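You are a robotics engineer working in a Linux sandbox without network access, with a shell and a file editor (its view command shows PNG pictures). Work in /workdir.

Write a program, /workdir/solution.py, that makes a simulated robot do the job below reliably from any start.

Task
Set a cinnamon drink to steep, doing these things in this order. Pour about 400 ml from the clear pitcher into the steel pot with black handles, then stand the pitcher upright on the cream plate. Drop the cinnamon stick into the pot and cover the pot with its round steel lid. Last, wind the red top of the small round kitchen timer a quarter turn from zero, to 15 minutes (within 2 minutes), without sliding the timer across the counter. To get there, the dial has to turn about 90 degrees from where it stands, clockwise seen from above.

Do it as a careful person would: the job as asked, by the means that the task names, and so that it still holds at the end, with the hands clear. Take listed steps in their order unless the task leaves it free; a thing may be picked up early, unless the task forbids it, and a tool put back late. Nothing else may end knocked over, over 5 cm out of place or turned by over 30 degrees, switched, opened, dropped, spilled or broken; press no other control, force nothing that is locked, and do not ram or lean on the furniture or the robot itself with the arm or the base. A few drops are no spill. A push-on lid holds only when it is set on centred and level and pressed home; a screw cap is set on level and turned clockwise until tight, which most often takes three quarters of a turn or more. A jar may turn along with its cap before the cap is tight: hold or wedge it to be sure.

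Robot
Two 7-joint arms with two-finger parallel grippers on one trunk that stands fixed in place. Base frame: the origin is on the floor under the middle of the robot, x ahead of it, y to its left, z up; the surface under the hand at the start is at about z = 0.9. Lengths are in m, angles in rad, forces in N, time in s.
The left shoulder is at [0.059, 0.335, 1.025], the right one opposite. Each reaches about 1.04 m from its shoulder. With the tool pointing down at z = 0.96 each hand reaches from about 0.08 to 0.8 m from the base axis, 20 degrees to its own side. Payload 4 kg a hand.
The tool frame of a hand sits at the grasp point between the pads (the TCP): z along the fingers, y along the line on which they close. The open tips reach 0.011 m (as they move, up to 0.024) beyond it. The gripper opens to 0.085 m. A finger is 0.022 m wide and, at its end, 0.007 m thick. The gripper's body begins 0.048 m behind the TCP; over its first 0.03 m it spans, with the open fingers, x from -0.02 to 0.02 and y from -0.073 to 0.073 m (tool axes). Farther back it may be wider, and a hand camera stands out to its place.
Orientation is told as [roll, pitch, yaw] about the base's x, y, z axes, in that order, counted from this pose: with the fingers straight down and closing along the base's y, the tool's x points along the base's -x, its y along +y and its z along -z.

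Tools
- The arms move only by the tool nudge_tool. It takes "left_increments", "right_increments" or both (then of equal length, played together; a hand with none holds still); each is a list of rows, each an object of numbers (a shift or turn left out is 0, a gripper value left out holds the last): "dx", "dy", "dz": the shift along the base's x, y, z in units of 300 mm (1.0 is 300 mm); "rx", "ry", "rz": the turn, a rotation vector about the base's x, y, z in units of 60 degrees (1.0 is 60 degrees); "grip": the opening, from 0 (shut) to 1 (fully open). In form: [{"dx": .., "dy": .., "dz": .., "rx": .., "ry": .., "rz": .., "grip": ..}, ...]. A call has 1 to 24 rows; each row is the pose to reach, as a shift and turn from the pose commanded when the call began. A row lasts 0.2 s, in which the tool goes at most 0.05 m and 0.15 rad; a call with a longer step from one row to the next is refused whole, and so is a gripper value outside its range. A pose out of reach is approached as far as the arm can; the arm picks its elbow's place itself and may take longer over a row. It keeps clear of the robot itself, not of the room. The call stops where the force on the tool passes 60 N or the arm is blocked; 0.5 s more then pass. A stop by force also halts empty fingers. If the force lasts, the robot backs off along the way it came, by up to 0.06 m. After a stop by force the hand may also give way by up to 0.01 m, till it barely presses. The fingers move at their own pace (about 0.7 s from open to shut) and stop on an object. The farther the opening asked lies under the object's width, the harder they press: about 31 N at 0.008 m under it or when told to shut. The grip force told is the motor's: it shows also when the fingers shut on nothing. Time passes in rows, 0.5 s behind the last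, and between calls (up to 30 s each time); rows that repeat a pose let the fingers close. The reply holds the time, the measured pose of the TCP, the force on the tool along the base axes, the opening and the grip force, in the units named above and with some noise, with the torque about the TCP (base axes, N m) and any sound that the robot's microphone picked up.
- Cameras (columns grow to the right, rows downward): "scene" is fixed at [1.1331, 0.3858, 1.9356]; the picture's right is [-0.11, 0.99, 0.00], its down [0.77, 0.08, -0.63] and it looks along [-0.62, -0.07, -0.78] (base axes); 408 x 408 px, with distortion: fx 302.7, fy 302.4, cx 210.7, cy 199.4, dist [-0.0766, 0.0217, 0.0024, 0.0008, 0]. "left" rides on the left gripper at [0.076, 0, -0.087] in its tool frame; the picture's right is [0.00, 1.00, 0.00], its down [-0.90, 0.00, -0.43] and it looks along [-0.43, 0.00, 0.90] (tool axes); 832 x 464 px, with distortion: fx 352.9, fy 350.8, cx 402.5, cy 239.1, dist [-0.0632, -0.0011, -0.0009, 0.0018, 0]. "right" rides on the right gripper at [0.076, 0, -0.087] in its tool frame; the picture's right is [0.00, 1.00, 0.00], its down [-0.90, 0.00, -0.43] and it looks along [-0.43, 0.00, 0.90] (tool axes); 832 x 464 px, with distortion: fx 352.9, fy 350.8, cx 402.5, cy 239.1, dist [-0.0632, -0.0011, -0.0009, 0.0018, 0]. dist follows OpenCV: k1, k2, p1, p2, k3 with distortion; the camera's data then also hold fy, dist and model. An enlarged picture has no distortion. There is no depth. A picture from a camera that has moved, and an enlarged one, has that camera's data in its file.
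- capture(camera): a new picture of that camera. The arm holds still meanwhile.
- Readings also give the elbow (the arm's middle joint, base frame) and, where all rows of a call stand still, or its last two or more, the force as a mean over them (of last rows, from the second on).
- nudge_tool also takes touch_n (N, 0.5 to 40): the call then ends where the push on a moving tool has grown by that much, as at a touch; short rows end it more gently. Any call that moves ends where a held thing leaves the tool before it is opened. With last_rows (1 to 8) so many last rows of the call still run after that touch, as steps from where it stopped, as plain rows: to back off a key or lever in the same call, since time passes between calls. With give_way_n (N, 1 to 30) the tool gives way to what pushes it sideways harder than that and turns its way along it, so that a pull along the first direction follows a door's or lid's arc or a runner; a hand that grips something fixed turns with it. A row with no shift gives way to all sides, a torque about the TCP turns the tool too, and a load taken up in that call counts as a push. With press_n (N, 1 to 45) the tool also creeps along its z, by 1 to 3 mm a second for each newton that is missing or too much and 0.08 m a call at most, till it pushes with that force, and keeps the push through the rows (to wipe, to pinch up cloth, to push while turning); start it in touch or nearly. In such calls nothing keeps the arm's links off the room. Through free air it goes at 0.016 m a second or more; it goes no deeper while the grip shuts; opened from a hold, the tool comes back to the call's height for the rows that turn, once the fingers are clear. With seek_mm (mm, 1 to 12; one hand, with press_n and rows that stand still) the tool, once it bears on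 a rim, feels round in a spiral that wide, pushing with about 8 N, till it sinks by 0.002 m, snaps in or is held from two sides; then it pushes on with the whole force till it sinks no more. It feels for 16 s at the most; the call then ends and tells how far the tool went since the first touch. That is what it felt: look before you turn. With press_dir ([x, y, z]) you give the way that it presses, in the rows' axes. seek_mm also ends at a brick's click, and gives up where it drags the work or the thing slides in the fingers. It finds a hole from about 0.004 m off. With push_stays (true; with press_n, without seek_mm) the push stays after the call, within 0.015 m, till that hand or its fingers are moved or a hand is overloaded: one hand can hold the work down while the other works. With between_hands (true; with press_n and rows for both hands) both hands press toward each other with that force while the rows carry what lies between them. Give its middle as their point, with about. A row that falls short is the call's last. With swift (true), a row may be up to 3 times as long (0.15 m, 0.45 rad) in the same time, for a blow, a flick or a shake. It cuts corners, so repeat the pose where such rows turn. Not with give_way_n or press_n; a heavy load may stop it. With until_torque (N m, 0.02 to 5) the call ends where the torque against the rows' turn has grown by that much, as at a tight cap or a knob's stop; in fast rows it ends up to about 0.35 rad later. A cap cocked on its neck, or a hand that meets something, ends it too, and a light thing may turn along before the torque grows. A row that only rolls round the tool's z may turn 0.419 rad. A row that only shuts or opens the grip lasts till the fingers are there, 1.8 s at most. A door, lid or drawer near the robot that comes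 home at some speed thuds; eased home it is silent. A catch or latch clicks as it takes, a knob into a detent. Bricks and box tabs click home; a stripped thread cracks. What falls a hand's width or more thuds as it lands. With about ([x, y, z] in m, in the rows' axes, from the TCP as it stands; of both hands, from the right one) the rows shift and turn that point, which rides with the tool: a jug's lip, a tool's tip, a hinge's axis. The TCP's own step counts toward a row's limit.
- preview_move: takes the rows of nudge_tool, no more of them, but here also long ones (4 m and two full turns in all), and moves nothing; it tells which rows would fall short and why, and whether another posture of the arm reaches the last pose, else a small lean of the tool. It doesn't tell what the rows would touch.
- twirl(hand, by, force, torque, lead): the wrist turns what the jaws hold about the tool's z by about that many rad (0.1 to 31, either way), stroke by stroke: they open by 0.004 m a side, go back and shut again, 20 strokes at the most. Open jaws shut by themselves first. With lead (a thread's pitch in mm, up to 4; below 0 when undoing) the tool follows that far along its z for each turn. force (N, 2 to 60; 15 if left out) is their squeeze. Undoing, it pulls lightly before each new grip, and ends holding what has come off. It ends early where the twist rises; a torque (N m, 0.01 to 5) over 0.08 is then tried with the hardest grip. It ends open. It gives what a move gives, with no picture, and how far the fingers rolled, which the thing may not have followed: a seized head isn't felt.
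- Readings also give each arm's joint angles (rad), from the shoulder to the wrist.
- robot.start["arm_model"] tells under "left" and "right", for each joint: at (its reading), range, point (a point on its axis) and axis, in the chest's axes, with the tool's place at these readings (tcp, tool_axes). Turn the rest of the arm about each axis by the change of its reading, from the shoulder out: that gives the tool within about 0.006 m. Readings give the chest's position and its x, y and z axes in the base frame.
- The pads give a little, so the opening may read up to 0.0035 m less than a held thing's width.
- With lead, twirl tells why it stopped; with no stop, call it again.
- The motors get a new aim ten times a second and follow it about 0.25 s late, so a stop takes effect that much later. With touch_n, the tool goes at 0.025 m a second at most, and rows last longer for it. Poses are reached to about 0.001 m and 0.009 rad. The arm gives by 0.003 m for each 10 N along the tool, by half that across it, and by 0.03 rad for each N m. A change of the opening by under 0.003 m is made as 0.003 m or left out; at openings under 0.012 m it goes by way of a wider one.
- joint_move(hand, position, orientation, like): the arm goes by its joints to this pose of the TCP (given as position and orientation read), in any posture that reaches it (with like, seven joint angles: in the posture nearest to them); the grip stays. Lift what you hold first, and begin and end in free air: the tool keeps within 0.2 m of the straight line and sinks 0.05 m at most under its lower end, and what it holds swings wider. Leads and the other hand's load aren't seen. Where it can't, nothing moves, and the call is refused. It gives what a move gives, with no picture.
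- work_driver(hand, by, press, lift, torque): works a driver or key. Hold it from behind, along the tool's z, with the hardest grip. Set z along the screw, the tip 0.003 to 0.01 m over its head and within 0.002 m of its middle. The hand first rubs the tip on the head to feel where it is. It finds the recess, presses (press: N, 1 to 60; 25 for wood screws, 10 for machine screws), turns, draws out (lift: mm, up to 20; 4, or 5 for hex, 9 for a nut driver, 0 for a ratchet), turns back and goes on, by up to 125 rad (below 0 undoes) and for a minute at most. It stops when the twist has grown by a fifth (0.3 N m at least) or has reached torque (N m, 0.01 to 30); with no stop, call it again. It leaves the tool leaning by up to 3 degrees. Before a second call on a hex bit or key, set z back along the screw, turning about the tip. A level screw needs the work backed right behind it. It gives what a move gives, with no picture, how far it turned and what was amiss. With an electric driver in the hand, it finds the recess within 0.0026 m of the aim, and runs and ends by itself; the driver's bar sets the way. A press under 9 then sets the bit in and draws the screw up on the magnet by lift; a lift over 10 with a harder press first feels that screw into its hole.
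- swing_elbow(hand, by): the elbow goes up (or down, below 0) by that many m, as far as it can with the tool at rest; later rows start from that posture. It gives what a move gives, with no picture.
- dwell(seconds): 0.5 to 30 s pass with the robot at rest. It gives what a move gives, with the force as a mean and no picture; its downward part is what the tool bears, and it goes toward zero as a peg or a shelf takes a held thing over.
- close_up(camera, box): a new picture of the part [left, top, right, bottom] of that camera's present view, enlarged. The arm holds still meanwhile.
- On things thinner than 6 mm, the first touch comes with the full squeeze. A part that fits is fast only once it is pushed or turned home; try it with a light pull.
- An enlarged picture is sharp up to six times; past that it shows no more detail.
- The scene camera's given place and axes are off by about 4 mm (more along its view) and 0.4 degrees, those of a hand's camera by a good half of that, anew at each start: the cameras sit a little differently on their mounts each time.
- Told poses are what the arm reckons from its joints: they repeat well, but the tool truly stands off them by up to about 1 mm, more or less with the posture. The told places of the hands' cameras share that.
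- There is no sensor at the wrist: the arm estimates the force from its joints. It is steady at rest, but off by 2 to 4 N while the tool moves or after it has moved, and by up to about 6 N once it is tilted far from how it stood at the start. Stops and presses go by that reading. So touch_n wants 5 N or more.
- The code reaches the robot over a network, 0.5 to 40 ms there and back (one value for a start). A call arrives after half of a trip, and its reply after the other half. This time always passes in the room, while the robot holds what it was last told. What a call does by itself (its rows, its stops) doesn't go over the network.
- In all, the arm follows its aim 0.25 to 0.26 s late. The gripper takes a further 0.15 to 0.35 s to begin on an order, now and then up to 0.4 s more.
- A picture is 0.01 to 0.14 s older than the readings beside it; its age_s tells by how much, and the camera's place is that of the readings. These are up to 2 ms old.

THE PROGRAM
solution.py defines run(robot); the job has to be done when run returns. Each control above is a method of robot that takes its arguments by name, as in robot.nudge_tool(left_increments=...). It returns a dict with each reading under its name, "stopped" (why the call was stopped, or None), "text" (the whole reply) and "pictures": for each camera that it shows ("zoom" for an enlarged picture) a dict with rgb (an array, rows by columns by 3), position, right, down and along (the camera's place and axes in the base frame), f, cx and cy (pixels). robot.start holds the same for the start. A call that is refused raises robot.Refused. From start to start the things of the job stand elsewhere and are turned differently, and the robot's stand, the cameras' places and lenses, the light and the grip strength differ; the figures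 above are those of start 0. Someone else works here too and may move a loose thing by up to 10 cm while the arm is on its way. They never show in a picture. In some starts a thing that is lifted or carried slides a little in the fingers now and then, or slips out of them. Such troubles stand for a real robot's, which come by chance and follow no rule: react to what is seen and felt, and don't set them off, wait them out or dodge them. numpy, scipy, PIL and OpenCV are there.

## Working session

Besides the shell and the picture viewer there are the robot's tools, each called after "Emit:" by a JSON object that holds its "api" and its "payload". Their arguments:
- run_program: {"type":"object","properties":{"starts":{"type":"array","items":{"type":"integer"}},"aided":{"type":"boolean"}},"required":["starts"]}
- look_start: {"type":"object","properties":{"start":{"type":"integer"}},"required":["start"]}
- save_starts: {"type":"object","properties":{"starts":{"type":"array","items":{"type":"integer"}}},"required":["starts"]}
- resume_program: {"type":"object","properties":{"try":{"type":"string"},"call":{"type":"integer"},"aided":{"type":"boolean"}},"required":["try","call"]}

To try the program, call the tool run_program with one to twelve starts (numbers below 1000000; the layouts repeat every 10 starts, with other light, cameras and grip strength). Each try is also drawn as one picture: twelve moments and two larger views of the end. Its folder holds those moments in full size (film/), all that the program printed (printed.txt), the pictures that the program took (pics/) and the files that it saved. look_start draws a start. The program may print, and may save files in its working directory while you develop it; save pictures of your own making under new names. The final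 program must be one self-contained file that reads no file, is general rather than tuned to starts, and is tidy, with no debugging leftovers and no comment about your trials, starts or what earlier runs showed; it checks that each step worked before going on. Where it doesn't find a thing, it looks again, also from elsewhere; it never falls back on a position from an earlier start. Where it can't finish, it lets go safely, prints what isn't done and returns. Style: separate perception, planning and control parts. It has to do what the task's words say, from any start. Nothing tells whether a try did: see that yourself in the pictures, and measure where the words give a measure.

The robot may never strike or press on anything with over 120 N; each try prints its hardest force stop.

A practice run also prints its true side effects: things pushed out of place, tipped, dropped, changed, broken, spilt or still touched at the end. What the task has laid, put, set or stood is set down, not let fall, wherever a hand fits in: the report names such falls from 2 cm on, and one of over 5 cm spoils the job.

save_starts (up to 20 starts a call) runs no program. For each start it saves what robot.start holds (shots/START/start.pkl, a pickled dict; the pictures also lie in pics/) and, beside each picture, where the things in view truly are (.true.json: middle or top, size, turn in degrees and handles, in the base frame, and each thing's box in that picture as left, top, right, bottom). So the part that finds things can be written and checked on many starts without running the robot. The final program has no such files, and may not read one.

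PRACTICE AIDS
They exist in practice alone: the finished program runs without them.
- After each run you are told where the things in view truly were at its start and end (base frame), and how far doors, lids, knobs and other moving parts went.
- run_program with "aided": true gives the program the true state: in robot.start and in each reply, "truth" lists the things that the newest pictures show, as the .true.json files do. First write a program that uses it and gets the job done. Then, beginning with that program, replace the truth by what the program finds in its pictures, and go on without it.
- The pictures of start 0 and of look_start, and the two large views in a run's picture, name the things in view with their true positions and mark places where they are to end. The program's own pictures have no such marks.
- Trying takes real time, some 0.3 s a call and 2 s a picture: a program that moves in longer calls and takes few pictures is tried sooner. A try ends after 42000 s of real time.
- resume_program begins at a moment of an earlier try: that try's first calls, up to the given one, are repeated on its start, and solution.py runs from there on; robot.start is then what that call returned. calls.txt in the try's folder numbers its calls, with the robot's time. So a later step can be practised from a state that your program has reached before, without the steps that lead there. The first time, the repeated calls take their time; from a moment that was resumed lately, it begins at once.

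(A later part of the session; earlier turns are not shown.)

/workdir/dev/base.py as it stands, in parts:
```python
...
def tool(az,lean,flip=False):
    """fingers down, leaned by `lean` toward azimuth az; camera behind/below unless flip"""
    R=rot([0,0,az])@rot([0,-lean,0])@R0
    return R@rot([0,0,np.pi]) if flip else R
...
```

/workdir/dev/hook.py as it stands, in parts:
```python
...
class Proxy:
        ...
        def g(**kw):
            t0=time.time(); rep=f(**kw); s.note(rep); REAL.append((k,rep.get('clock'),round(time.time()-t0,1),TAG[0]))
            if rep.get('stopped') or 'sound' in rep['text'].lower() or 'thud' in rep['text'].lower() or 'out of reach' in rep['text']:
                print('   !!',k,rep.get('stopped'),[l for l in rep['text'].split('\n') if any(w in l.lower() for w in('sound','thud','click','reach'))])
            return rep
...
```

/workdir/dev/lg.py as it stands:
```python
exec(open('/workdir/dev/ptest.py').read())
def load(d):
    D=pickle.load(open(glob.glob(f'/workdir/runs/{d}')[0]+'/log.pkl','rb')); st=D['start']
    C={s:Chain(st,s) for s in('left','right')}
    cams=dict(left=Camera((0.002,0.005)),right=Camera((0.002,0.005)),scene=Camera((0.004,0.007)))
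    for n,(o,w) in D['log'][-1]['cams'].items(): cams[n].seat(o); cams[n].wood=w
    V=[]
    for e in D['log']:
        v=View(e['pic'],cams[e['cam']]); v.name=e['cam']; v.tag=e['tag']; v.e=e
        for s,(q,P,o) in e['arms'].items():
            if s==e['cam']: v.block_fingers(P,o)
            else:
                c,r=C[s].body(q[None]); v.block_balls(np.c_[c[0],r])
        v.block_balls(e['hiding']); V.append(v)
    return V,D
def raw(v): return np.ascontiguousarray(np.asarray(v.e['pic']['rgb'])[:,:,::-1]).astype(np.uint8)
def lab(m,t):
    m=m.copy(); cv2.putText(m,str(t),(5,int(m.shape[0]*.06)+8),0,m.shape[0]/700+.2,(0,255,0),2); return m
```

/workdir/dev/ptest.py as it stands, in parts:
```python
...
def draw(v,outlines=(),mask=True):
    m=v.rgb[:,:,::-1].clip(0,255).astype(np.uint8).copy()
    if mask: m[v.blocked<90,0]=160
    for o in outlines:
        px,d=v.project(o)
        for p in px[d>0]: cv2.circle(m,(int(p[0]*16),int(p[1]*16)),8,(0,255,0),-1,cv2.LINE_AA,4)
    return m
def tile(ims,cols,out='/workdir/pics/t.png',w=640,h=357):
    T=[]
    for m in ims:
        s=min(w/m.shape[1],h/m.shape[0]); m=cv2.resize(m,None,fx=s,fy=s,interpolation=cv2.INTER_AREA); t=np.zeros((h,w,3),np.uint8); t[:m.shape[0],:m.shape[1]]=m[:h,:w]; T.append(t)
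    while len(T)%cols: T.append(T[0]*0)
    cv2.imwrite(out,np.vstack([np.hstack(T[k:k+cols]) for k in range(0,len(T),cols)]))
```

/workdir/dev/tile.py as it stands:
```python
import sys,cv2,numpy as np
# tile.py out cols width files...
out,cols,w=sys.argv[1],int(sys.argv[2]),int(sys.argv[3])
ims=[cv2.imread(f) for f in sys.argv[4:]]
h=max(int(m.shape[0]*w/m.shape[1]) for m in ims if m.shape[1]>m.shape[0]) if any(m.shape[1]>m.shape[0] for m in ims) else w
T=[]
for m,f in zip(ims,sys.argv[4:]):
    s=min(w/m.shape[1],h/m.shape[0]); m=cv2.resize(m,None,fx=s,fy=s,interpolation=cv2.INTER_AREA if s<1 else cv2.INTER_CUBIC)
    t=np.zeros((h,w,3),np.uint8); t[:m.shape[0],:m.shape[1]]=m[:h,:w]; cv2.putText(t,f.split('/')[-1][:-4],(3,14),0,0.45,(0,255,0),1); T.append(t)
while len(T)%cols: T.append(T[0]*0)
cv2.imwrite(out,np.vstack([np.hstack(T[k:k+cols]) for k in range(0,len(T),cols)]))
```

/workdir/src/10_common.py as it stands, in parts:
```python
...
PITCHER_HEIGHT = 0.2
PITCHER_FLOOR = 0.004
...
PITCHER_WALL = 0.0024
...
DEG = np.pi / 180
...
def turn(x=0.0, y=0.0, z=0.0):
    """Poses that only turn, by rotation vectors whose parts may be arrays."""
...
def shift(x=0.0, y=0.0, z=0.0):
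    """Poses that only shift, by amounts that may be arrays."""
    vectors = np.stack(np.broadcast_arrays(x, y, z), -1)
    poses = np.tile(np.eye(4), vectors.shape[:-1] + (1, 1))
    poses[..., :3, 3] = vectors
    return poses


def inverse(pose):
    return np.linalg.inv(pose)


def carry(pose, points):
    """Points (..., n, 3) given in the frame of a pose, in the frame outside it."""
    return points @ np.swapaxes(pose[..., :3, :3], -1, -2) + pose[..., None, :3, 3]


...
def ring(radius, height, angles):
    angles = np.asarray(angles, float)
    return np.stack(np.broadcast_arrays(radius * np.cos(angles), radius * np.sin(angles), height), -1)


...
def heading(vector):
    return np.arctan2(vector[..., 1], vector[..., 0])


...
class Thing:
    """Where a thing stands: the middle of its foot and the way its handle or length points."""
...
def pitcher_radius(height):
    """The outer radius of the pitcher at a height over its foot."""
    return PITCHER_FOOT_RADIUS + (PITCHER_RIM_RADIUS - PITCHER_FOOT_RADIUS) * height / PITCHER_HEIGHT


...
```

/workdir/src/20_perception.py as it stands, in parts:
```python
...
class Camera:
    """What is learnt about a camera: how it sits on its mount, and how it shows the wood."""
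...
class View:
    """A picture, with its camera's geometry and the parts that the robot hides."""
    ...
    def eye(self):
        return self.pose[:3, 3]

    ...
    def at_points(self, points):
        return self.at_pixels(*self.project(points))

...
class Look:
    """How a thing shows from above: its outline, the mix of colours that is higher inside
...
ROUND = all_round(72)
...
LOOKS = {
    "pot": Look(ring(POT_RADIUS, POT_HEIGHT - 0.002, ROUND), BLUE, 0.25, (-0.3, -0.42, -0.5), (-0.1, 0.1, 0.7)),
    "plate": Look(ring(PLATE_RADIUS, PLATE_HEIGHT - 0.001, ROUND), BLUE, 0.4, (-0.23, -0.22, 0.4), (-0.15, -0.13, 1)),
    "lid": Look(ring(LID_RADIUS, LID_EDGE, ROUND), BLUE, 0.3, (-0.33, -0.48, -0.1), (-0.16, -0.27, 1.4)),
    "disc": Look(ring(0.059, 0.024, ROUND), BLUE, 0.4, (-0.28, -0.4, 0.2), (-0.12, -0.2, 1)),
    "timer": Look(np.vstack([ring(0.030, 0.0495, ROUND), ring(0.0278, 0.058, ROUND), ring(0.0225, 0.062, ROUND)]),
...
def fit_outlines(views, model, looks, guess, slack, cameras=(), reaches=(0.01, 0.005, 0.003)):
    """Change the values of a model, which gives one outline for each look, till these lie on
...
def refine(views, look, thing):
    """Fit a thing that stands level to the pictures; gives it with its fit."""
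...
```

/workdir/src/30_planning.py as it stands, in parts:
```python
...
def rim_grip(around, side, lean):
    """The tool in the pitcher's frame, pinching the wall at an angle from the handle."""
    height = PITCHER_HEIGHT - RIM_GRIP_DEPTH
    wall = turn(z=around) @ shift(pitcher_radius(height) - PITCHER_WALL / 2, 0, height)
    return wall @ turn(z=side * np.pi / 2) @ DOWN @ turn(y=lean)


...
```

View /tmp/a.png

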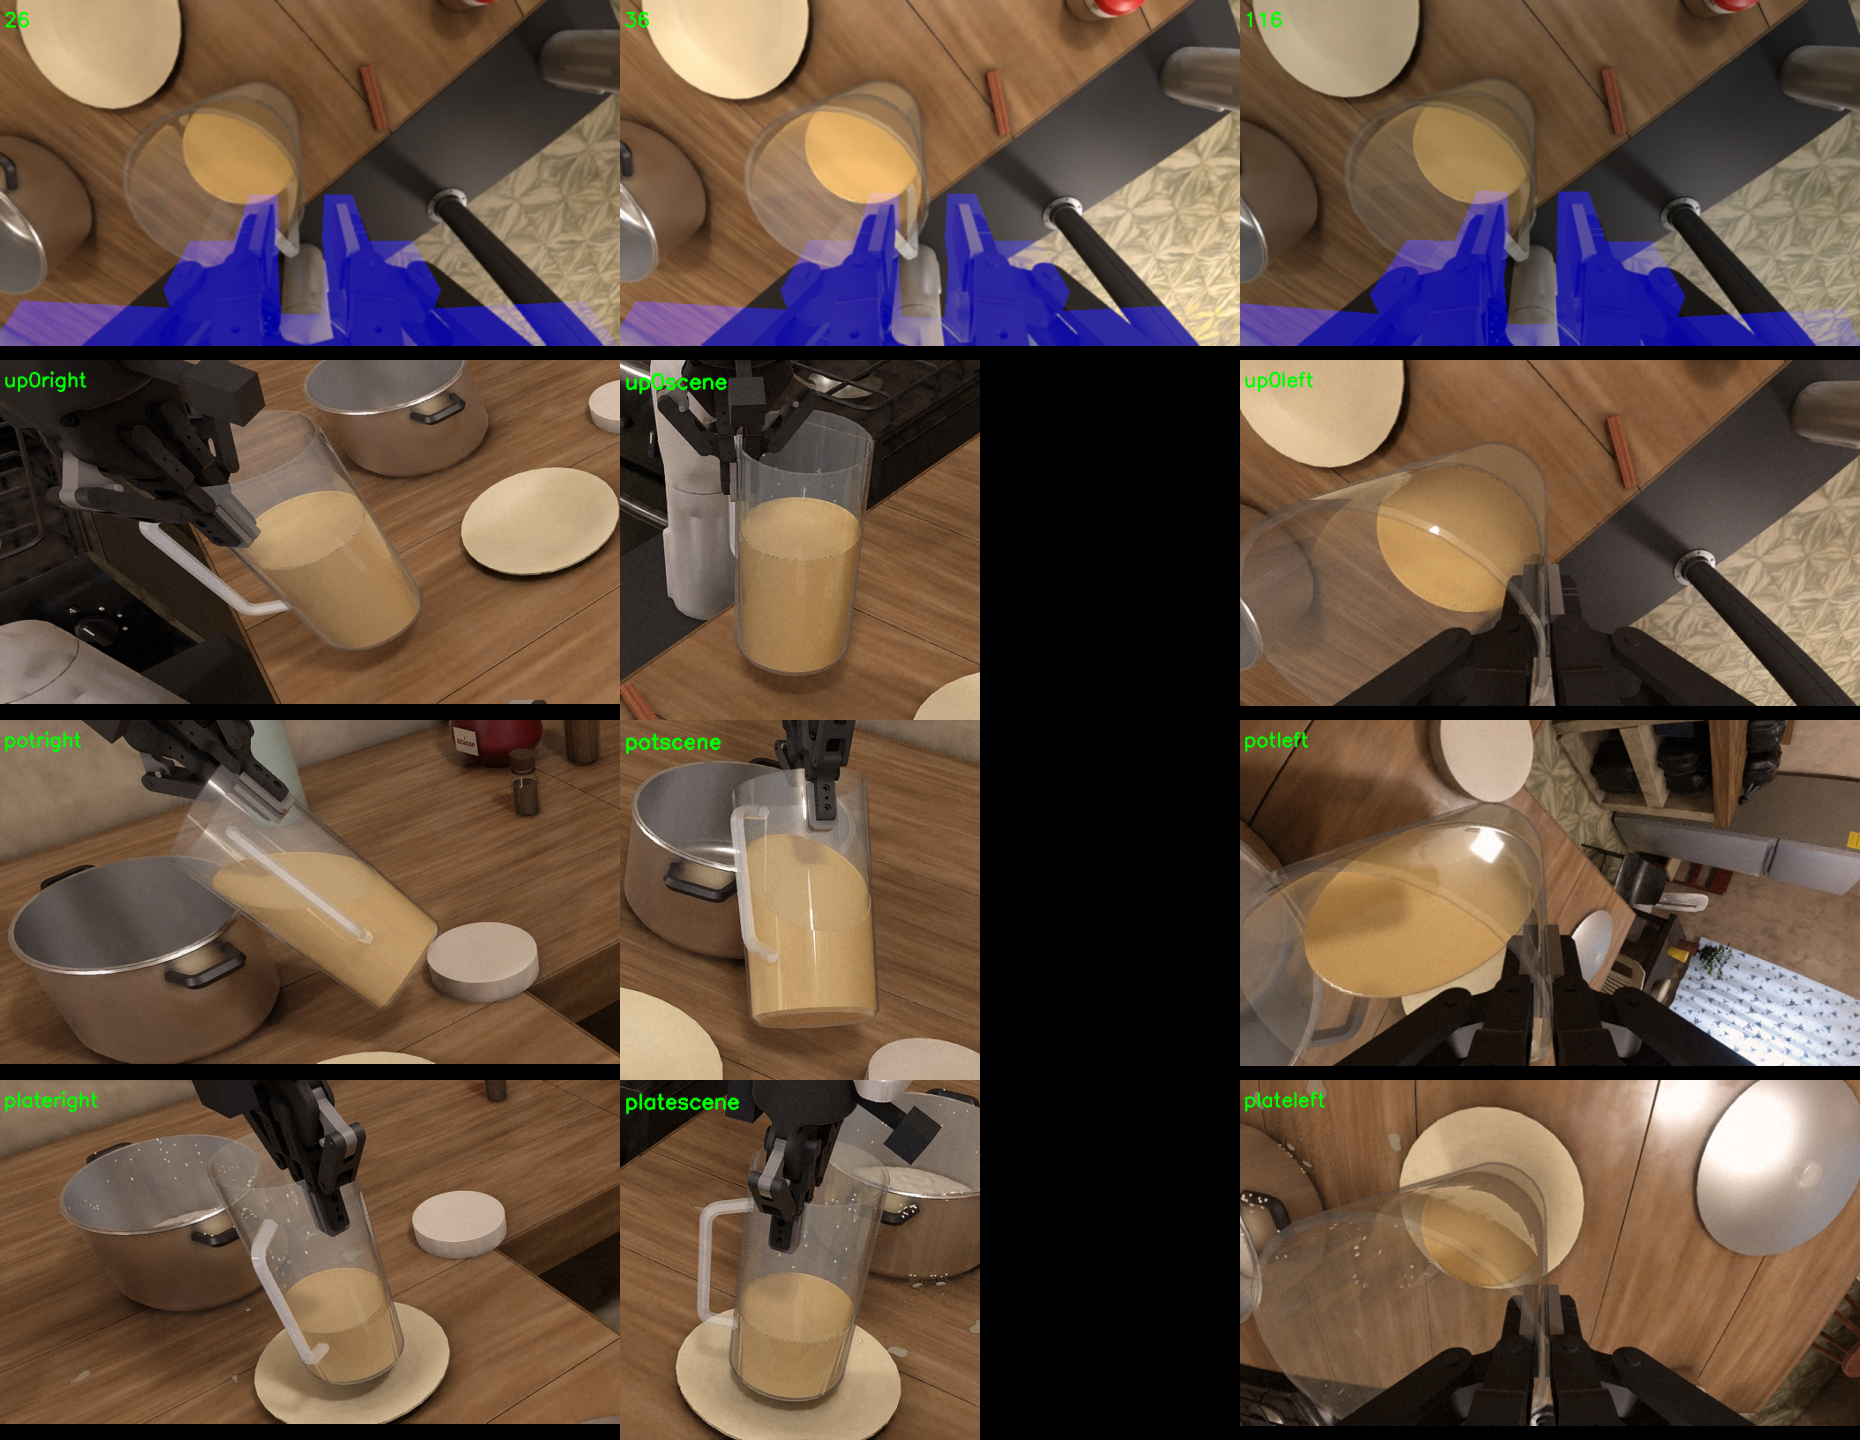

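```bash
cd /workdir; cat > /tmp/f.py <<'E'
exec(open('/workdir/dev/lg.py').read())
def drink_body(pitcher, level):
    """Points round the drink's floor and surface in a pitcher at any pose; level is taken on its axis."""
    up = pitcher[2, :3]
    slope = ring(1, 0, ROUND) @ up / up[2]
    heights = (level - slope * (pitcher_radius(level) - PITCHER_WALL)).clip(PITCHER_FLOOR, PITCHER_HEIGHT)
    return carry(pitcher, np.vstack([ring(pitcher_radius(height) - PITCHER_WALL, height, ROUND) for height in (heights, PITCHER_FLOOR)]))
def held(views,tool,grip,level,mix,step=0.12):
    def pose(v): return tool@shift(*v[:3])@turn(v[3],v[4])@inverse(grip)
    lk=Look(None,mix,step,(),())
    f=fit_outlines(views,lambda v:[drink_body(pose(v),v[5])],[lk],[0,0,0,0,0,level],[0.004,0.004,0.02,0.06,0.06,0.04],reaches=(0.02,0.008,0.004,0.003))
    return pose(f.values),f
G=rim_grip(57.5*DEG,1,0)
ims=[]
for mix in ((0,1,-0.75),(0.5,0.5,-0.75)):
  print(mix)
  for s in (46,56,66,86,96,106,126,136):
    V,D=load(f'016_start{s}'); out=[]
    for t,l in (('up0',0.119),('pot',0.119),('plate',0.067)):
        vs=[v for v in V if v.tag==t and v.name!='left']; t0=time.time()
        P,f=held(vs,vs[0].e['arms']['left'][1],G,l,mix); T=[v for v in V if v.tag==t][-1].e['truth']['plastic pitcher']
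        out.append('%s lev %.1f sl %.1f tilt %.1f/%d dz %.1f sup %.2f/%.1f'%(t,f.values[5]*1e3,f.values[2]*1e3,np.arccos(P[2,2])/DEG,T['tilt'],((P@shift(z=.1))[2,3]-T['centre'][2])*1e3,f.support,f.sight))
        if s in(66,96) and mix[0]==0: ims+=[draw(v,[drink_body(P,f.values[5])]) for v in vs]
    print(s,' | '.join(out),[l.split('), ')[1][:6] for l in open(f'runs/016_start{s}/log.txt') if l.startswith('after')],'%.2fs'%(time.time()-t0))
tile(ims,4,'/tmp/a.png',480,300)
E
python3 /tmp/f.py
```

```text
(0, 1, -0.75)
46 up0 lev 116.6 sl 0.1 tilt 2.4/2 dz 0.3 sup 0.69/1.9 | pot lev 119.1 sl -2.8 tilt 46.0/47 dz -8.0 sup 0.23/1.9 | plate lev 67.1 sl 0.7 tilt 1.8/3 dz 0.8 sup 0.70/2.0 ['0.0671'] 0.05s
56 up0 lev 117.8 sl -1.0 tilt 3.3/2 dz -0.5 sup 0.57/1.9 | pot lev 145.2 sl 21.8 tilt 50.4/47 dz -27.1 sup 0.16/1.9 | plate lev 66.1 sl -0.1 tilt 1.8/2 dz 0.0 sup 0.74/2.0 ['0.0659'] 0.05s
66 up0 lev 119.4 sl 0.2 tilt 3.7/3 dz -2.3 sup 0.61/1.9 | pot lev 148.4 sl 32.7 tilt 45.7/47 dz -31.8 sup 0.19/1.9 | plate lev 67.5 sl 6.6 tilt 2.3/3 dz -1.7 sup 0.79/1.8 ['0.0667'] 0.06s
86 up0 lev 119.5 sl 1.6 tilt 1.7/3 dz -0.6 sup 0.50/1.9 | pot lev 124.7 sl -2.9 tilt 42.6/47 dz -13.9 sup 0.18/2.0 | plate lev 69.1 sl 0.4 tilt 1.8/3 dz 1.4 sup 0.50/2.0 ['0.0684'] 0.07s
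96 up0 lev 118.8 sl -0.9 tilt 3.2/3 dz -0.5 sup 0.68/1.9 | pot lev 124.4 sl 4.2 tilt 46.4/47 dz -11.6 sup 0.18/1.9 | plate lev 67.6 sl 3.6 tilt 2.0/3 dz -0.0 sup 0.61/1.9 ['0.0670'] 0.06s
106 up0 lev 118.0 sl 0.7 tilt 2.9/3 dz -1.0 sup 0.71/2.0 | pot lev 121.0 sl 1.7 tilt 46.6/47 dz -11.5 sup 0.66/2.0 | plate lev 64.8 sl 6.6 tilt 2.5/2 dz -0.7 sup 0.70/2.0 ['0.0652'] 0.05s
126 up0 lev 119.3 sl 0.3 tilt 2.4/3 dz -1.2 sup 0.60/1.9 | pot lev 125.8 sl 0.2 tilt 47.6/47 dz -9.9 sup 0.21/1.9 | plate lev 65.1 sl 0.3 tilt 2.0/2 dz 0.2 sup 0.67/2.0 ['0.0656'] 0.06s
136 up0 lev 118.6 sl 2.1 tilt 2.7/3 dz -2.4 sup 0.72/1.9 | pot lev 119.0 sl 4.9 tilt 45.7/47 dz -12.1 sup 0.57/2.0 | plate lev 68.0 sl 4.1 tilt 2.6/3 dz -2.2 sup 0.66/2.0 ['0.0669'] 0.05s
(0.5, 0.5, -0.75)
46 up0 lev 116.0 sl -0.1 tilt 2.2/2 dz 0.6 sup 0.63/1.9 | pot lev 124.4 sl 2.2 tilt 45.9/47 dz -11.5 sup 0.27/1.9 | plate lev 66.7 sl 0.7 tilt 1.7/3 dz 1.2 sup 0.73/2.0 ['0.0671'] 0.05s
56 up0 lev 117.8 sl -1.0 tilt 3.2/2 dz -0.5 sup 0.63/1.9 | pot lev 147.1 sl 24.1 tilt 47.2/47 dz -26.0 sup 0.18/1.9 | plate lev 65.9 sl -0.0 tilt 1.1/2 dz 0.4 sup 0.79/2.0 ['0.0659'] 0.06s
66 up0 lev 118.9 sl 0.1 tilt 3.3/3 dz -1.9 sup 0.61/1.9 | pot lev 124.5 sl 9.8 tilt 44.5/47 dz -15.4 sup 0.21/1.9 | plate lev 67.0 sl 6.4 tilt 2.0/3 dz -1.3 sup 0.79/1.8 ['0.0667'] 0.06s
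86 up0 lev 118.8 sl 1.6 tilt 1.6/3 dz -0.4 sup 0.53/1.9 | pot lev 132.6 sl 5.1 tilt 42.5/47 dz -19.8 sup 0.20/2.0 | plate lev 68.7 sl 0.9 tilt 2.0/3 dz 1.8 sup 0.56/2.0 ['0.0684'] 0.05s
96 up0 lev 118.5 sl -1.0 tilt 3.0/3 dz -0.3 sup 0.71/1.9 | pot lev 123.8 sl 4.2 tilt 46.5/47 dz -11.3 sup 0.24/1.9 | plate lev 67.1 sl 3.3 tilt 2.3/3 dz 0.2 sup 0.78/1.9 ['0.0670'] 0.06s
106 up0 lev 116.8 sl -0.2 tilt 2.8/3 dz 0.1 sup 0.70/2.0 | pot lev 121.1 sl 1.6 tilt 46.6/47 dz -11.8 sup 0.68/2.0 | plate lev 63.6 sl 5.9 tilt 2.1/2 dz 0.3 sup 0.70/2.0 ['0.0652'] 0.06s
126 up0 lev 119.1 sl -0.4 tilt 2.4/3 dz -0.5 sup 0.61/1.9 | pot lev 128.2 sl 4.2 tilt 45.2/47 dz -12.2 sup 0.27/1.9 | plate lev 64.3 sl -0.3 tilt 2.2/2 dz 0.6 sup 0.74/2.0 ['0.0656'] 0.06s
136 up0 lev 117.5 sl 1.6 tilt 2.7/3 dz -1.9 sup 0.69/1.9 | pot lev 119.2 sl 4.4 tilt 45.6/47 dz -12.0 sup 0.54/2.0 | plate lev 67.1 sl 4.1 tilt 1.7/3 dz -1.5 sup 0.73/2.0 ['0.0669'] 0.06s
```

```bash
cd /workdir; python3 - <<'E'
s=open('/tmp/f.py').read()
s=s[:s.index("G=rim_grip")].replace("[0.004,0.004,0.02,0.06,0.06,0.04]","[0.004,0.004,0.02,0.06,0.06,LS]")
s+='''
LS=0.004
for mix,step in (((0,1,-0.75),.12),((0,1,0),.25),((0,0,1),0.4),((0.5,0.5,0),.2)):
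  print(mix)
  for t,l in (('pot',0.119),('back',0.067)):
    out=[]
    for s in (46,56,66,86,96,106,126,136):
        V,D=load(f'016_start{s}'); G=rim_grip(57.5*DEG,1,0)
        vs=[v for v in V if v.tag==t and v.name!='left']; t0=time.time(); tool=vs[0].e['arms']['left'][1]
        P,f=held(vs,tool,G,l,mix,step); T=[v for v in V if v.tag==t][-1].e['truth']['plastic pitcher']
        out.append('%.0f %.0f %+.1f %.2f'%(f.values[5]*1e3,f.values[2]*1e3,np.arccos(P[2,2])/DEG-np.arccos((tool@inverse(G))[2,2])/DEG,f.support))
    print(t,' | '.join(out))
'''
open('/tmp/g.py','w').write(s)
E
python3 /tmp/g.py
```

```text
(0, 1, -0.75)
pot 119 -3 -0.0 0.22 | 119 -5 +4.1 0.17 | 124 10 -1.2 0.17 | 128 5 -3.2 0.24 | 124 4 +0.8 0.18 | 121 2 +0.9 0.65 | 127 4 -0.7 0.23 | 119 5 +1.0 0.62
back 69 1 -0.6 0.55 | 60 1 -2.4 0.34 | 63 -12 +2.5 0.13 | 78 17 -6.8 0.06 | 57 -11 +0.6 0.17 | 73 4 -1.6 0.12 | 72 2 +0.7 0.47 | 71 5 +0.2 0.48
(0, 1, 0)
pot 117 1 +0.8 0.87 | 118 1 +0.4 0.67 | 118 7 +0.7 0.85 | 117 2 -1.8 0.73 | 115 2 +1.2 0.78 | 118 -1 +1.7 0.68 | 118 2 +1.0 0.78 | 118 2 +1.2 0.77
back 67 -1 +1.2 0.66 | 70 0 +1.4 0.48 | 67 7 +0.8 0.63 | 68 0 -0.3 0.65 | 66 4 +0.6 0.67 | 68 1 +0.7 0.57 | 69 -1 +0.0 0.56 | 68 2 +1.0 0.65
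(0, 0, 1)
pot 117 1 +0.8 0.84 | 116 -1 +1.0 0.68 | 118 7 +0.9 0.82 | 118 0 -0.1 0.73 | 115 2 +1.0 0.78 | 118 -1 +1.3 0.50 | 118 2 +1.0 0.71 | 118 1 +1.1 0.62
back 70 2 -1.6 0.50 | 71 1 +1.3 0.48 | 67 7 +0.8 0.63 | 68 0 -0.2 0.64 | 66 4 +0.8 0.66 | 65 2 -3.8 0.48 | 72 -1 -0.3 0.62 | 68 2 +1.1 0.58
(0.5, 0.5, 0)
pot 117 1 +0.8 0.84 | 118 1 +0.5 0.64 | 118 7 +0.8 0.83 | 117 1 -1.5 0.71 | 115 2 +1.0 0.84 | 118 -1 +1.7 0.70 | 118 2 +1.0 0.77 | 118 2 +1.2 0.83
back 67 -1 +1.3 0.70 | 70 1 +0.2 0.51 | 69 7 +0.6 0.64 | 68 0 -0.2 0.62 | 66 4 +0.5 0.69 | 66 1 -2.0 0.47 | 70 -1 +0.5 0.59 | 68 2 +1.3 0.69
```

```bash
cd /workdir
ls runs/011_start9/pics | grep png | tr '\n' ' '; tail -40 runs/011_start9/solution.py; cat runs/011_start9/printed.txt | cut -c1-220; python3 -c "
import pickle
s=pickle.load(open('shots/0/start.pkl','rb'))
print(s['arm_model']['right']['range'])"; python3 dev/tile.py /tmp/a.png 3 620 $(ls runs/011_start9/pics/*zoom.png | head -9)
```

```text
000_left.png 000_right.png 000_scene.png 005_scene.png 008_scene.png 015_scene.png 016_scene.png 018_scene.png 019_scene.png 021_scene.png 022_scene.png 024_scene.png 025_scene.png 027_scene.png 028_scene.png 030_scene.png 031_scene.png 034_scene.png 037_scene.png 039_right.png 040_zoom.png 043_right.png 044_zoom.png 046_right.png 047_zoom.png 050_scene.png 051_scene.png 056_scene.png 062_scene.png 065_scene.png 069_right.png 070_zoom.png 073_left.png 075_scene.png 076_scene.png 079_scene.png 082_scene.png 083_scene.png 084_zoom.png 088_scene.png 091_scene.png 094_scene.png 095_scene.png 096_zoom.png 100_scene.png 103_scene.png 106_scene.png 107_scene.png 108_zoom.png 112_scene.png 115_scene.png 118_scene.png 119_scene.png 120_zoom.png 128_left.png     h=half/z*c['f']; w=h*c['rgb'].shape[1]/c['rgb'].shape[0]
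    robot.close_up(camera=cam,box=[max(0,int(u-w)),max(0,int(v-h)),min(c['rgb'].shape[1],int(u+w)),min(c['rgb'].shape[0],int(v+h))])
def sh(A,tag): print(tag,A.get('position'),'F',A.get('contact_force'),'T',A.get('ft_torque'),'op',A.get('opening'),A.get('grip_force'),A.last['stopped'],[l for l in A.last['text'].split('\n') if not l.startswith(('left_','right_','chest','clock')) and 'allow a turn' not in l])

def run(robot):
    L=Arm(robot,'left'); Q=Arm(robot,'right')
    goto(Q,[0.35,-0.1,1.25],tool(0,0,True))
    goto(L,[0.4,0.4,1.25],tool(0,0,True))
    t=np.array(T(robot,'kitchen timer')['centre']); R=tool(np.radians(70),0,True)
    goto(Q,[*t[:2],1.1],R); Q.move([*t[:2],0.99]); t=np.array(T(robot,'kitchen timer')['centre']); Q.move([*t[:2],0.99]); Q.move([*t[:2],0.958],step=0.02); Q.grip(0); Q.dwell(1); sh(Q,'dial')
    for f in (3,6,9,12,16,20):
        Q.move(R=rot([0,0,-np.radians(20)])@Q.R,turn=0.04,press_n=f); sh(Q,f'turn {f}'); T(robot,'kitchen timer'); T(robot,'dial'); Q.sync()
    Q.grip(1,2); Q.move(Q.p+[0,0,0.1]); T(robot,'dial'); Q.dwell(30); T(robot,'dial')
    for a in (-90,0,90):
        u=np.array([np.cos(np.radians(a)),np.sin(np.radians(a)),0])
        Q.move(np.array([*t[:2],1.0])+0.06*u,tool(np.radians(a),0,True)); szoom(robot,t+[0,0,0.012],0.045,'right')
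    Q.move([0.3,-0.25,1.2],tool(0,0,True))
    lid=np.array(T(robot,'steel pot lid')['centre']); pot=np.array(T(robot,'steel pot')['centre'])
    lam=np.radians(35); R=tool(np.radians(-25),lam,True); k=np.array([*lid[:2],0.9345])
    off=-R[:,2]*(0.022-0.009)+R[:,0]*0.003
    goto(L,k+off+[0,0,0.2],R); L.grip(0.6); L.move(k+off+[0,0,0.03]); k[:2]=T(robot,'steel pot lid')['centre'][:2]; L.move(k+off+[0,0,0.03]); L.move(k+off,step=0.005,touch_n=8); sh(L,'at')
    L.grip(0); L.dwell(1); sh(L,'grip'); T(robot,'steel pot lid')
    L.move(L.p+[0,0,0.25],step=0.02); L.dwell(1); sh(L,'up'); T(robot,'steel pot lid')
    goto(Q,[0.45,-0.25,1.2],tool(0.9,1.2,True)); Q.move([0.45,-0.25,1.05],tool(0.9,1.7,True)); szoom(robot,k+[0,0,.23],0.07,'right')
    R2=rot([0,0,np.radians(70)])@R; off2=rot([0,0,np.radians(70)])@off
    top=np.array([*pot[:2],1.008+0.0345])
    L.move([0.55,0.45,1.19],rot([0,0,np.radians(35)])@R,step=0.03); robot.capture(camera='left'); L.move(top+off2+[0,0,0.04],R2,step=0.03); sh(L,'over'); T(robot,'steel pot lid')
    for dx in (0,0.003,0.006,0.010):
        top[:2]=T(robot,'steel pot')['centre'][:2]
        L.move(top+off2+[dx,0,0.01],step=0.01)
        L.move(top+off2+[dx,0,-0.015],step=0.002,touch_n=7); sh(L,f'down {dx}'); T(robot,'steel pot lid')
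        L.grip(0.6,2); L.dwell(1); t=T(robot,'steel pot lid','released');  szoom(robot,top,0.14)
        L.move(np.array([*t['centre'][:2],t['foot_top_z'][1]-0.0045])+off2); L.grip(0); L.move(L.p+[0,0,0.02])
    L.move(top+off2+[0,0,-0.012],step=0.002,touch_n=7); L.grip(0.6,2); L.move(L.p+[0,0,0.08]); robot.capture(camera='left')
_run=run
def run(robot):
    import sys
    f=open('log.txt','w'); o=sys.stdout; sys.stdout=f
    try: _run(robot)
    finally: sys.stdout=o; f.close()
[[-3.05433, 3.05433], [-2.19911, 2.19911], [-3.05433, 3.05433], [0.03491, 2.53073], [-3.05433, 3.05433], [-2.04204, 2.04204], [-3.05433, 3.05433]]
```

View /tmp/a.png

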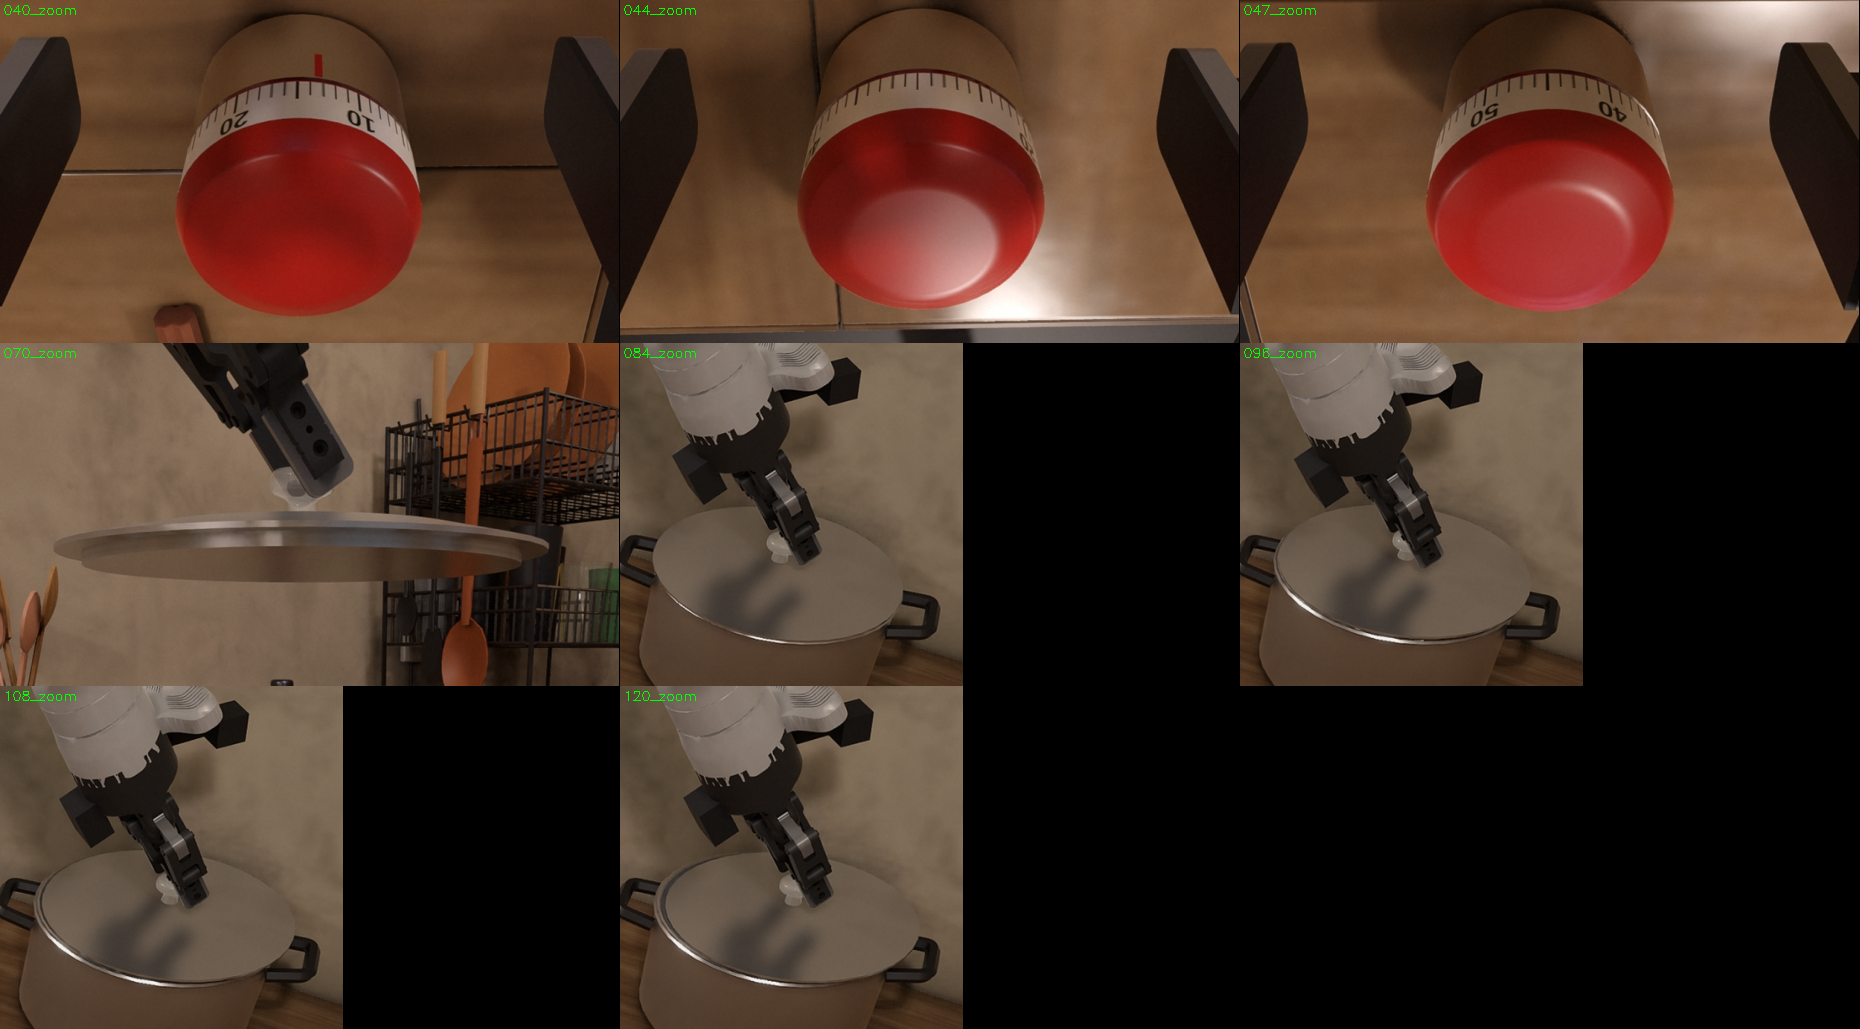

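```bash
cd /workdir; cat > /tmp/f.py <<'E'
exec(open('/workdir/dev/lg.py').read())
ims=[]
for n in ('040','044','047'):
    c=json.load(open(f'runs/011_start9/pics/{n}_zoom.json')); c['rgb']=cv2.imread(f'runs/011_start9/pics/{n}_zoom.png')[:,:,::-1]
    cam=Camera((.002,.005)); cam.wood=np.array([135,92,58.]); v=View(c,cam)
    th,f=refine([v],LOOKS['timer'],Thing(.35,.016)); print(th,f.support,v.size)
    az=heading(v.eye[:2]-th.xy)+np.arange(-80,80,0.2)*DEG; z=np.arange(0.062,0,-0.0002)
    P=ring(np.where(z>0.034,0.030,0.031)[:,None],z[:,None],az[None])+[th.x,th.y,0.9]
    col,seen=v.at_points(P); m=(col*cam.wood).clip(0,255).astype(np.uint8)[:,:,::-1].copy()
    for k in range(10,62,5): cv2.putText(m,str(k),(0,int((62-k)*5)+4),0,0.4,(0,255,0))
    ims.append(m)
cv2.imwrite('/tmp/a.png',np.vstack(ims))
E
python3 /tmp/f.py; cat runs/011_start9/log.txt | cut -c1-200 | head -40
```

```text
Thing(x=np.float64(0.35332787731518606), y=np.float64(0.013172690724706483), z=0.9, yaw=np.float64(4.156521384592566e-12)) 0.96875 [832 461]
Thing(x=np.float64(0.35533162919174993), y=np.float64(0.01871739065378488), z=0.9, yaw=np.float64(-2.3069531403326002e-12)) 0.9375 [832 461]
Thing(x=np.float64(0.34946575857253426), y=np.float64(0.020952018250691793), z=0.9, yaw=np.float64(-1.803503172466899e-12)) 0.984375 [832 461]
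goto [ 0.35 -0.1   1.25] [ 0.66  0.19 -0.01  0.98  0.    1.97 -0.67]
 -> t 9.3 p [ 0.3502 -0.1005  1.25  ] dp [ 0.2 -0.5  0. ] dR [0.23 0.   0.09] F [-0.7  0.2  0.7] T [-0.06  0.03 -0.03] op 0.0851 gf 0.1 q [ 0.688  0.188  0.035  0.984 -0.01   1.967 -0.656] stop None
goto [0.4  0.4  1.25] [-0.19  0.13  0.02  1.05 -0.    1.95  0.21]
 -> t 18.2 p [0.3997 0.3997 1.2504] dp [-0.3 -0.3  0.4] dR [0.17 0.12 0.32] F [-0.1  0.5 -0.9] T [-0.11 -0.09  0.08] op 0.0851 gf 0.0 q [-0.22   0.134 -0.021  1.052  0.007  1.957  0.197] stop None
     kitchen timer {'centre': [0.35, 0.016, 0.917], 'yaw': 27.0, 'tilt': 0, 'foot_top_z': [0.9, 0.934]}
goto [0.35  0.016 1.1  ] [ 0.74  0.34 -0.2   1.27  0.07  1.53  0.29]
 -> t 21.8 p [0.3502 0.0159 1.1   ] dp [ 0.2 -0.1  0. ] dR [-0.11 -0.14 -0.01] F [-0.2  1.3  0.1] T [-0.23 -0.08  0.06] op 0.0851 gf 0.2 q [ 0.728  0.346 -0.22   1.272  0.077  1.534  0.284] stop None
     kitchen timer {'centre': [0.35, 0.016, 0.917], 'yaw': 27.0, 'tilt': 0, 'foot_top_z': [0.9, 0.934]}
dial [0.3498 0.0155 0.9581] F [-0.1 -0.8 -1. ] T [0.23 0.07 0.07] op 0.0616 24.5 None []
turn 3 [0.35   0.0162 0.958 ] F [-0.7 -1.5  2.9] T [0.09 0.33 0.05] op 0.0616 24.9 None []
     kitchen timer {'centre': [0.35, 0.017, 0.917], 'yaw': 10.0, 'tilt': 0, 'foot_top_z': [0.9, 0.935]}
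     dial {'centre': [0.35, 0.017, 0.948], 'now': 3.3}
turn 6 [0.3514 0.017  0.9579] F [2.2 2.2 5.7] T [-0.24  0.09  0.13] op 0.0616 25.1 None []
     kitchen timer {'centre': [0.351, 0.017, 0.917], 'yaw': -2.0, 'tilt': 0, 'foot_top_z': [0.9, 0.935]}
     dial {'centre': [0.351, 0.017, 0.948], 'now': 10.9}
turn 9 [0.3526 0.0166 0.9579] F [4.7 1.  7.6] T [-0.29 -0.11  0.22] op 0.0616 24.6 None []
     kitchen timer {'centre': [0.352, 0.017, 0.917], 'yaw': -7.0, 'tilt': 0, 'foot_top_z': [0.9, 0.935]}
     dial {'centre': [0.352, 0.017, 0.948], 'now': 26.0}
turn 12 [0.3516 0.0169 0.9576] F [ 1.1  0.6 11.6] T [-0.3   0.21  0.24] op 0.0616 24.4 None []
     kitchen timer {'centre': [0.352, 0.017, 0.917], 'yaw': -9.0, 'tilt': 0, 'foot_top_z': [0.9, 0.935]}
     dial {'centre': [0.352, 0.017, 0.948], 'now': 44.2}
turn 16 [0.3515 0.0168 0.9573] F [-1.3 -1.6 16.4] T [ 0.01 -0.07  0.21] op 0.0616 24.9 None []
     kitchen timer {'centre': [0.352, 0.017, 0.917], 'yaw': -9.0, 'tilt': 0, 'foot_top_z': [0.9, 0.934]}
     dial {'centre': [0.352, 0.017, 0.948], 'now': 64.0}
turn 20 [0.3516 0.017  0.9564] F [-1.  -2.1 19.7] T [-0.31  0.14  0.24] op 0.0616 25.1 None []
     kitchen timer {'centre': [0.352, 0.017, 0.917], 'yaw': -9.0, 'tilt': 0, 'foot_top_z': [0.9, 0.934]}
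     dial {'centre': [0.352, 0.017, 0.948], 'now': 83.7}
     dial {'centre': [0.352, 0.017, 0.948], 'now': 83.3}
     dial {'centre': [0.352, 0.017, 0.948], 'now': 80.2}
     steel pot lid {'centre': [0.672, 0.05, 0.919], 'yaw': 65.0, 'tilt': 0, 'foot_top_z': [0.9, 0.939]}
     steel pot {'centre': [0.525, 0.843, 0.954], 'yaw': 11.0, 'tilt': 0, 'foot_top_z': [0.9, 1.008]}
goto [0.667 0.052 1.147] [ 0.29  0.45 -0.23  1.15  0.14  0.94 -0.08]
 -> t 91.5 p [0.6671 0.0515 1.1462] dp [-0.4 -0.6 -0.7] dR [ 0.13  0.06 -0.06] F [-2.2  0.7 -0.9] T [-0.25 -0.21  0.01] op 0.0851 gf 0.2 q [ 0.297  0.445 -0.223  1.152  0.141  0.946 -0.079] stop None
     steel pot lid {'centre': [0.672, 0.05, 0.919], 'yaw': 65.0, 'tilt': 0, 'foot_top_z': [0.9, 0.939]}
at [0.6678 0.0519 0.9461] F [-2.7  0.  -0.4] T [-0.24 -0.32  0.21] op 0.0513 0.0 None []
grip [0.6679 0.052  0.947 ] F [-1.4 -0.1 -0.5] T [ 0.07 -0.2   0.17] op 0.0277 25.0 None []
     steel pot lid {'centre': [0.672, 0.05, 0.92], 'yaw': 65.0, 'tilt': 0, 'foot_top_z': [0.9, 0.939]}
up [0.6671 0.0522 1.1969] F [-2.5  0.3 -3.5] T [-0.2  -0.25  0.22] op 0.0277 24.7 None []
     steel pot lid {'centre': [0.671, 0.051, 1.169], 'yaw': 65.0, 'tilt': 0, 'foot_top_z': [1.15, 1.189]}
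goto [ 0.45 -0.25  1.2 ] [-0.31 -0.08  0.28  2.08 -1.24  1.34  1.95]
```

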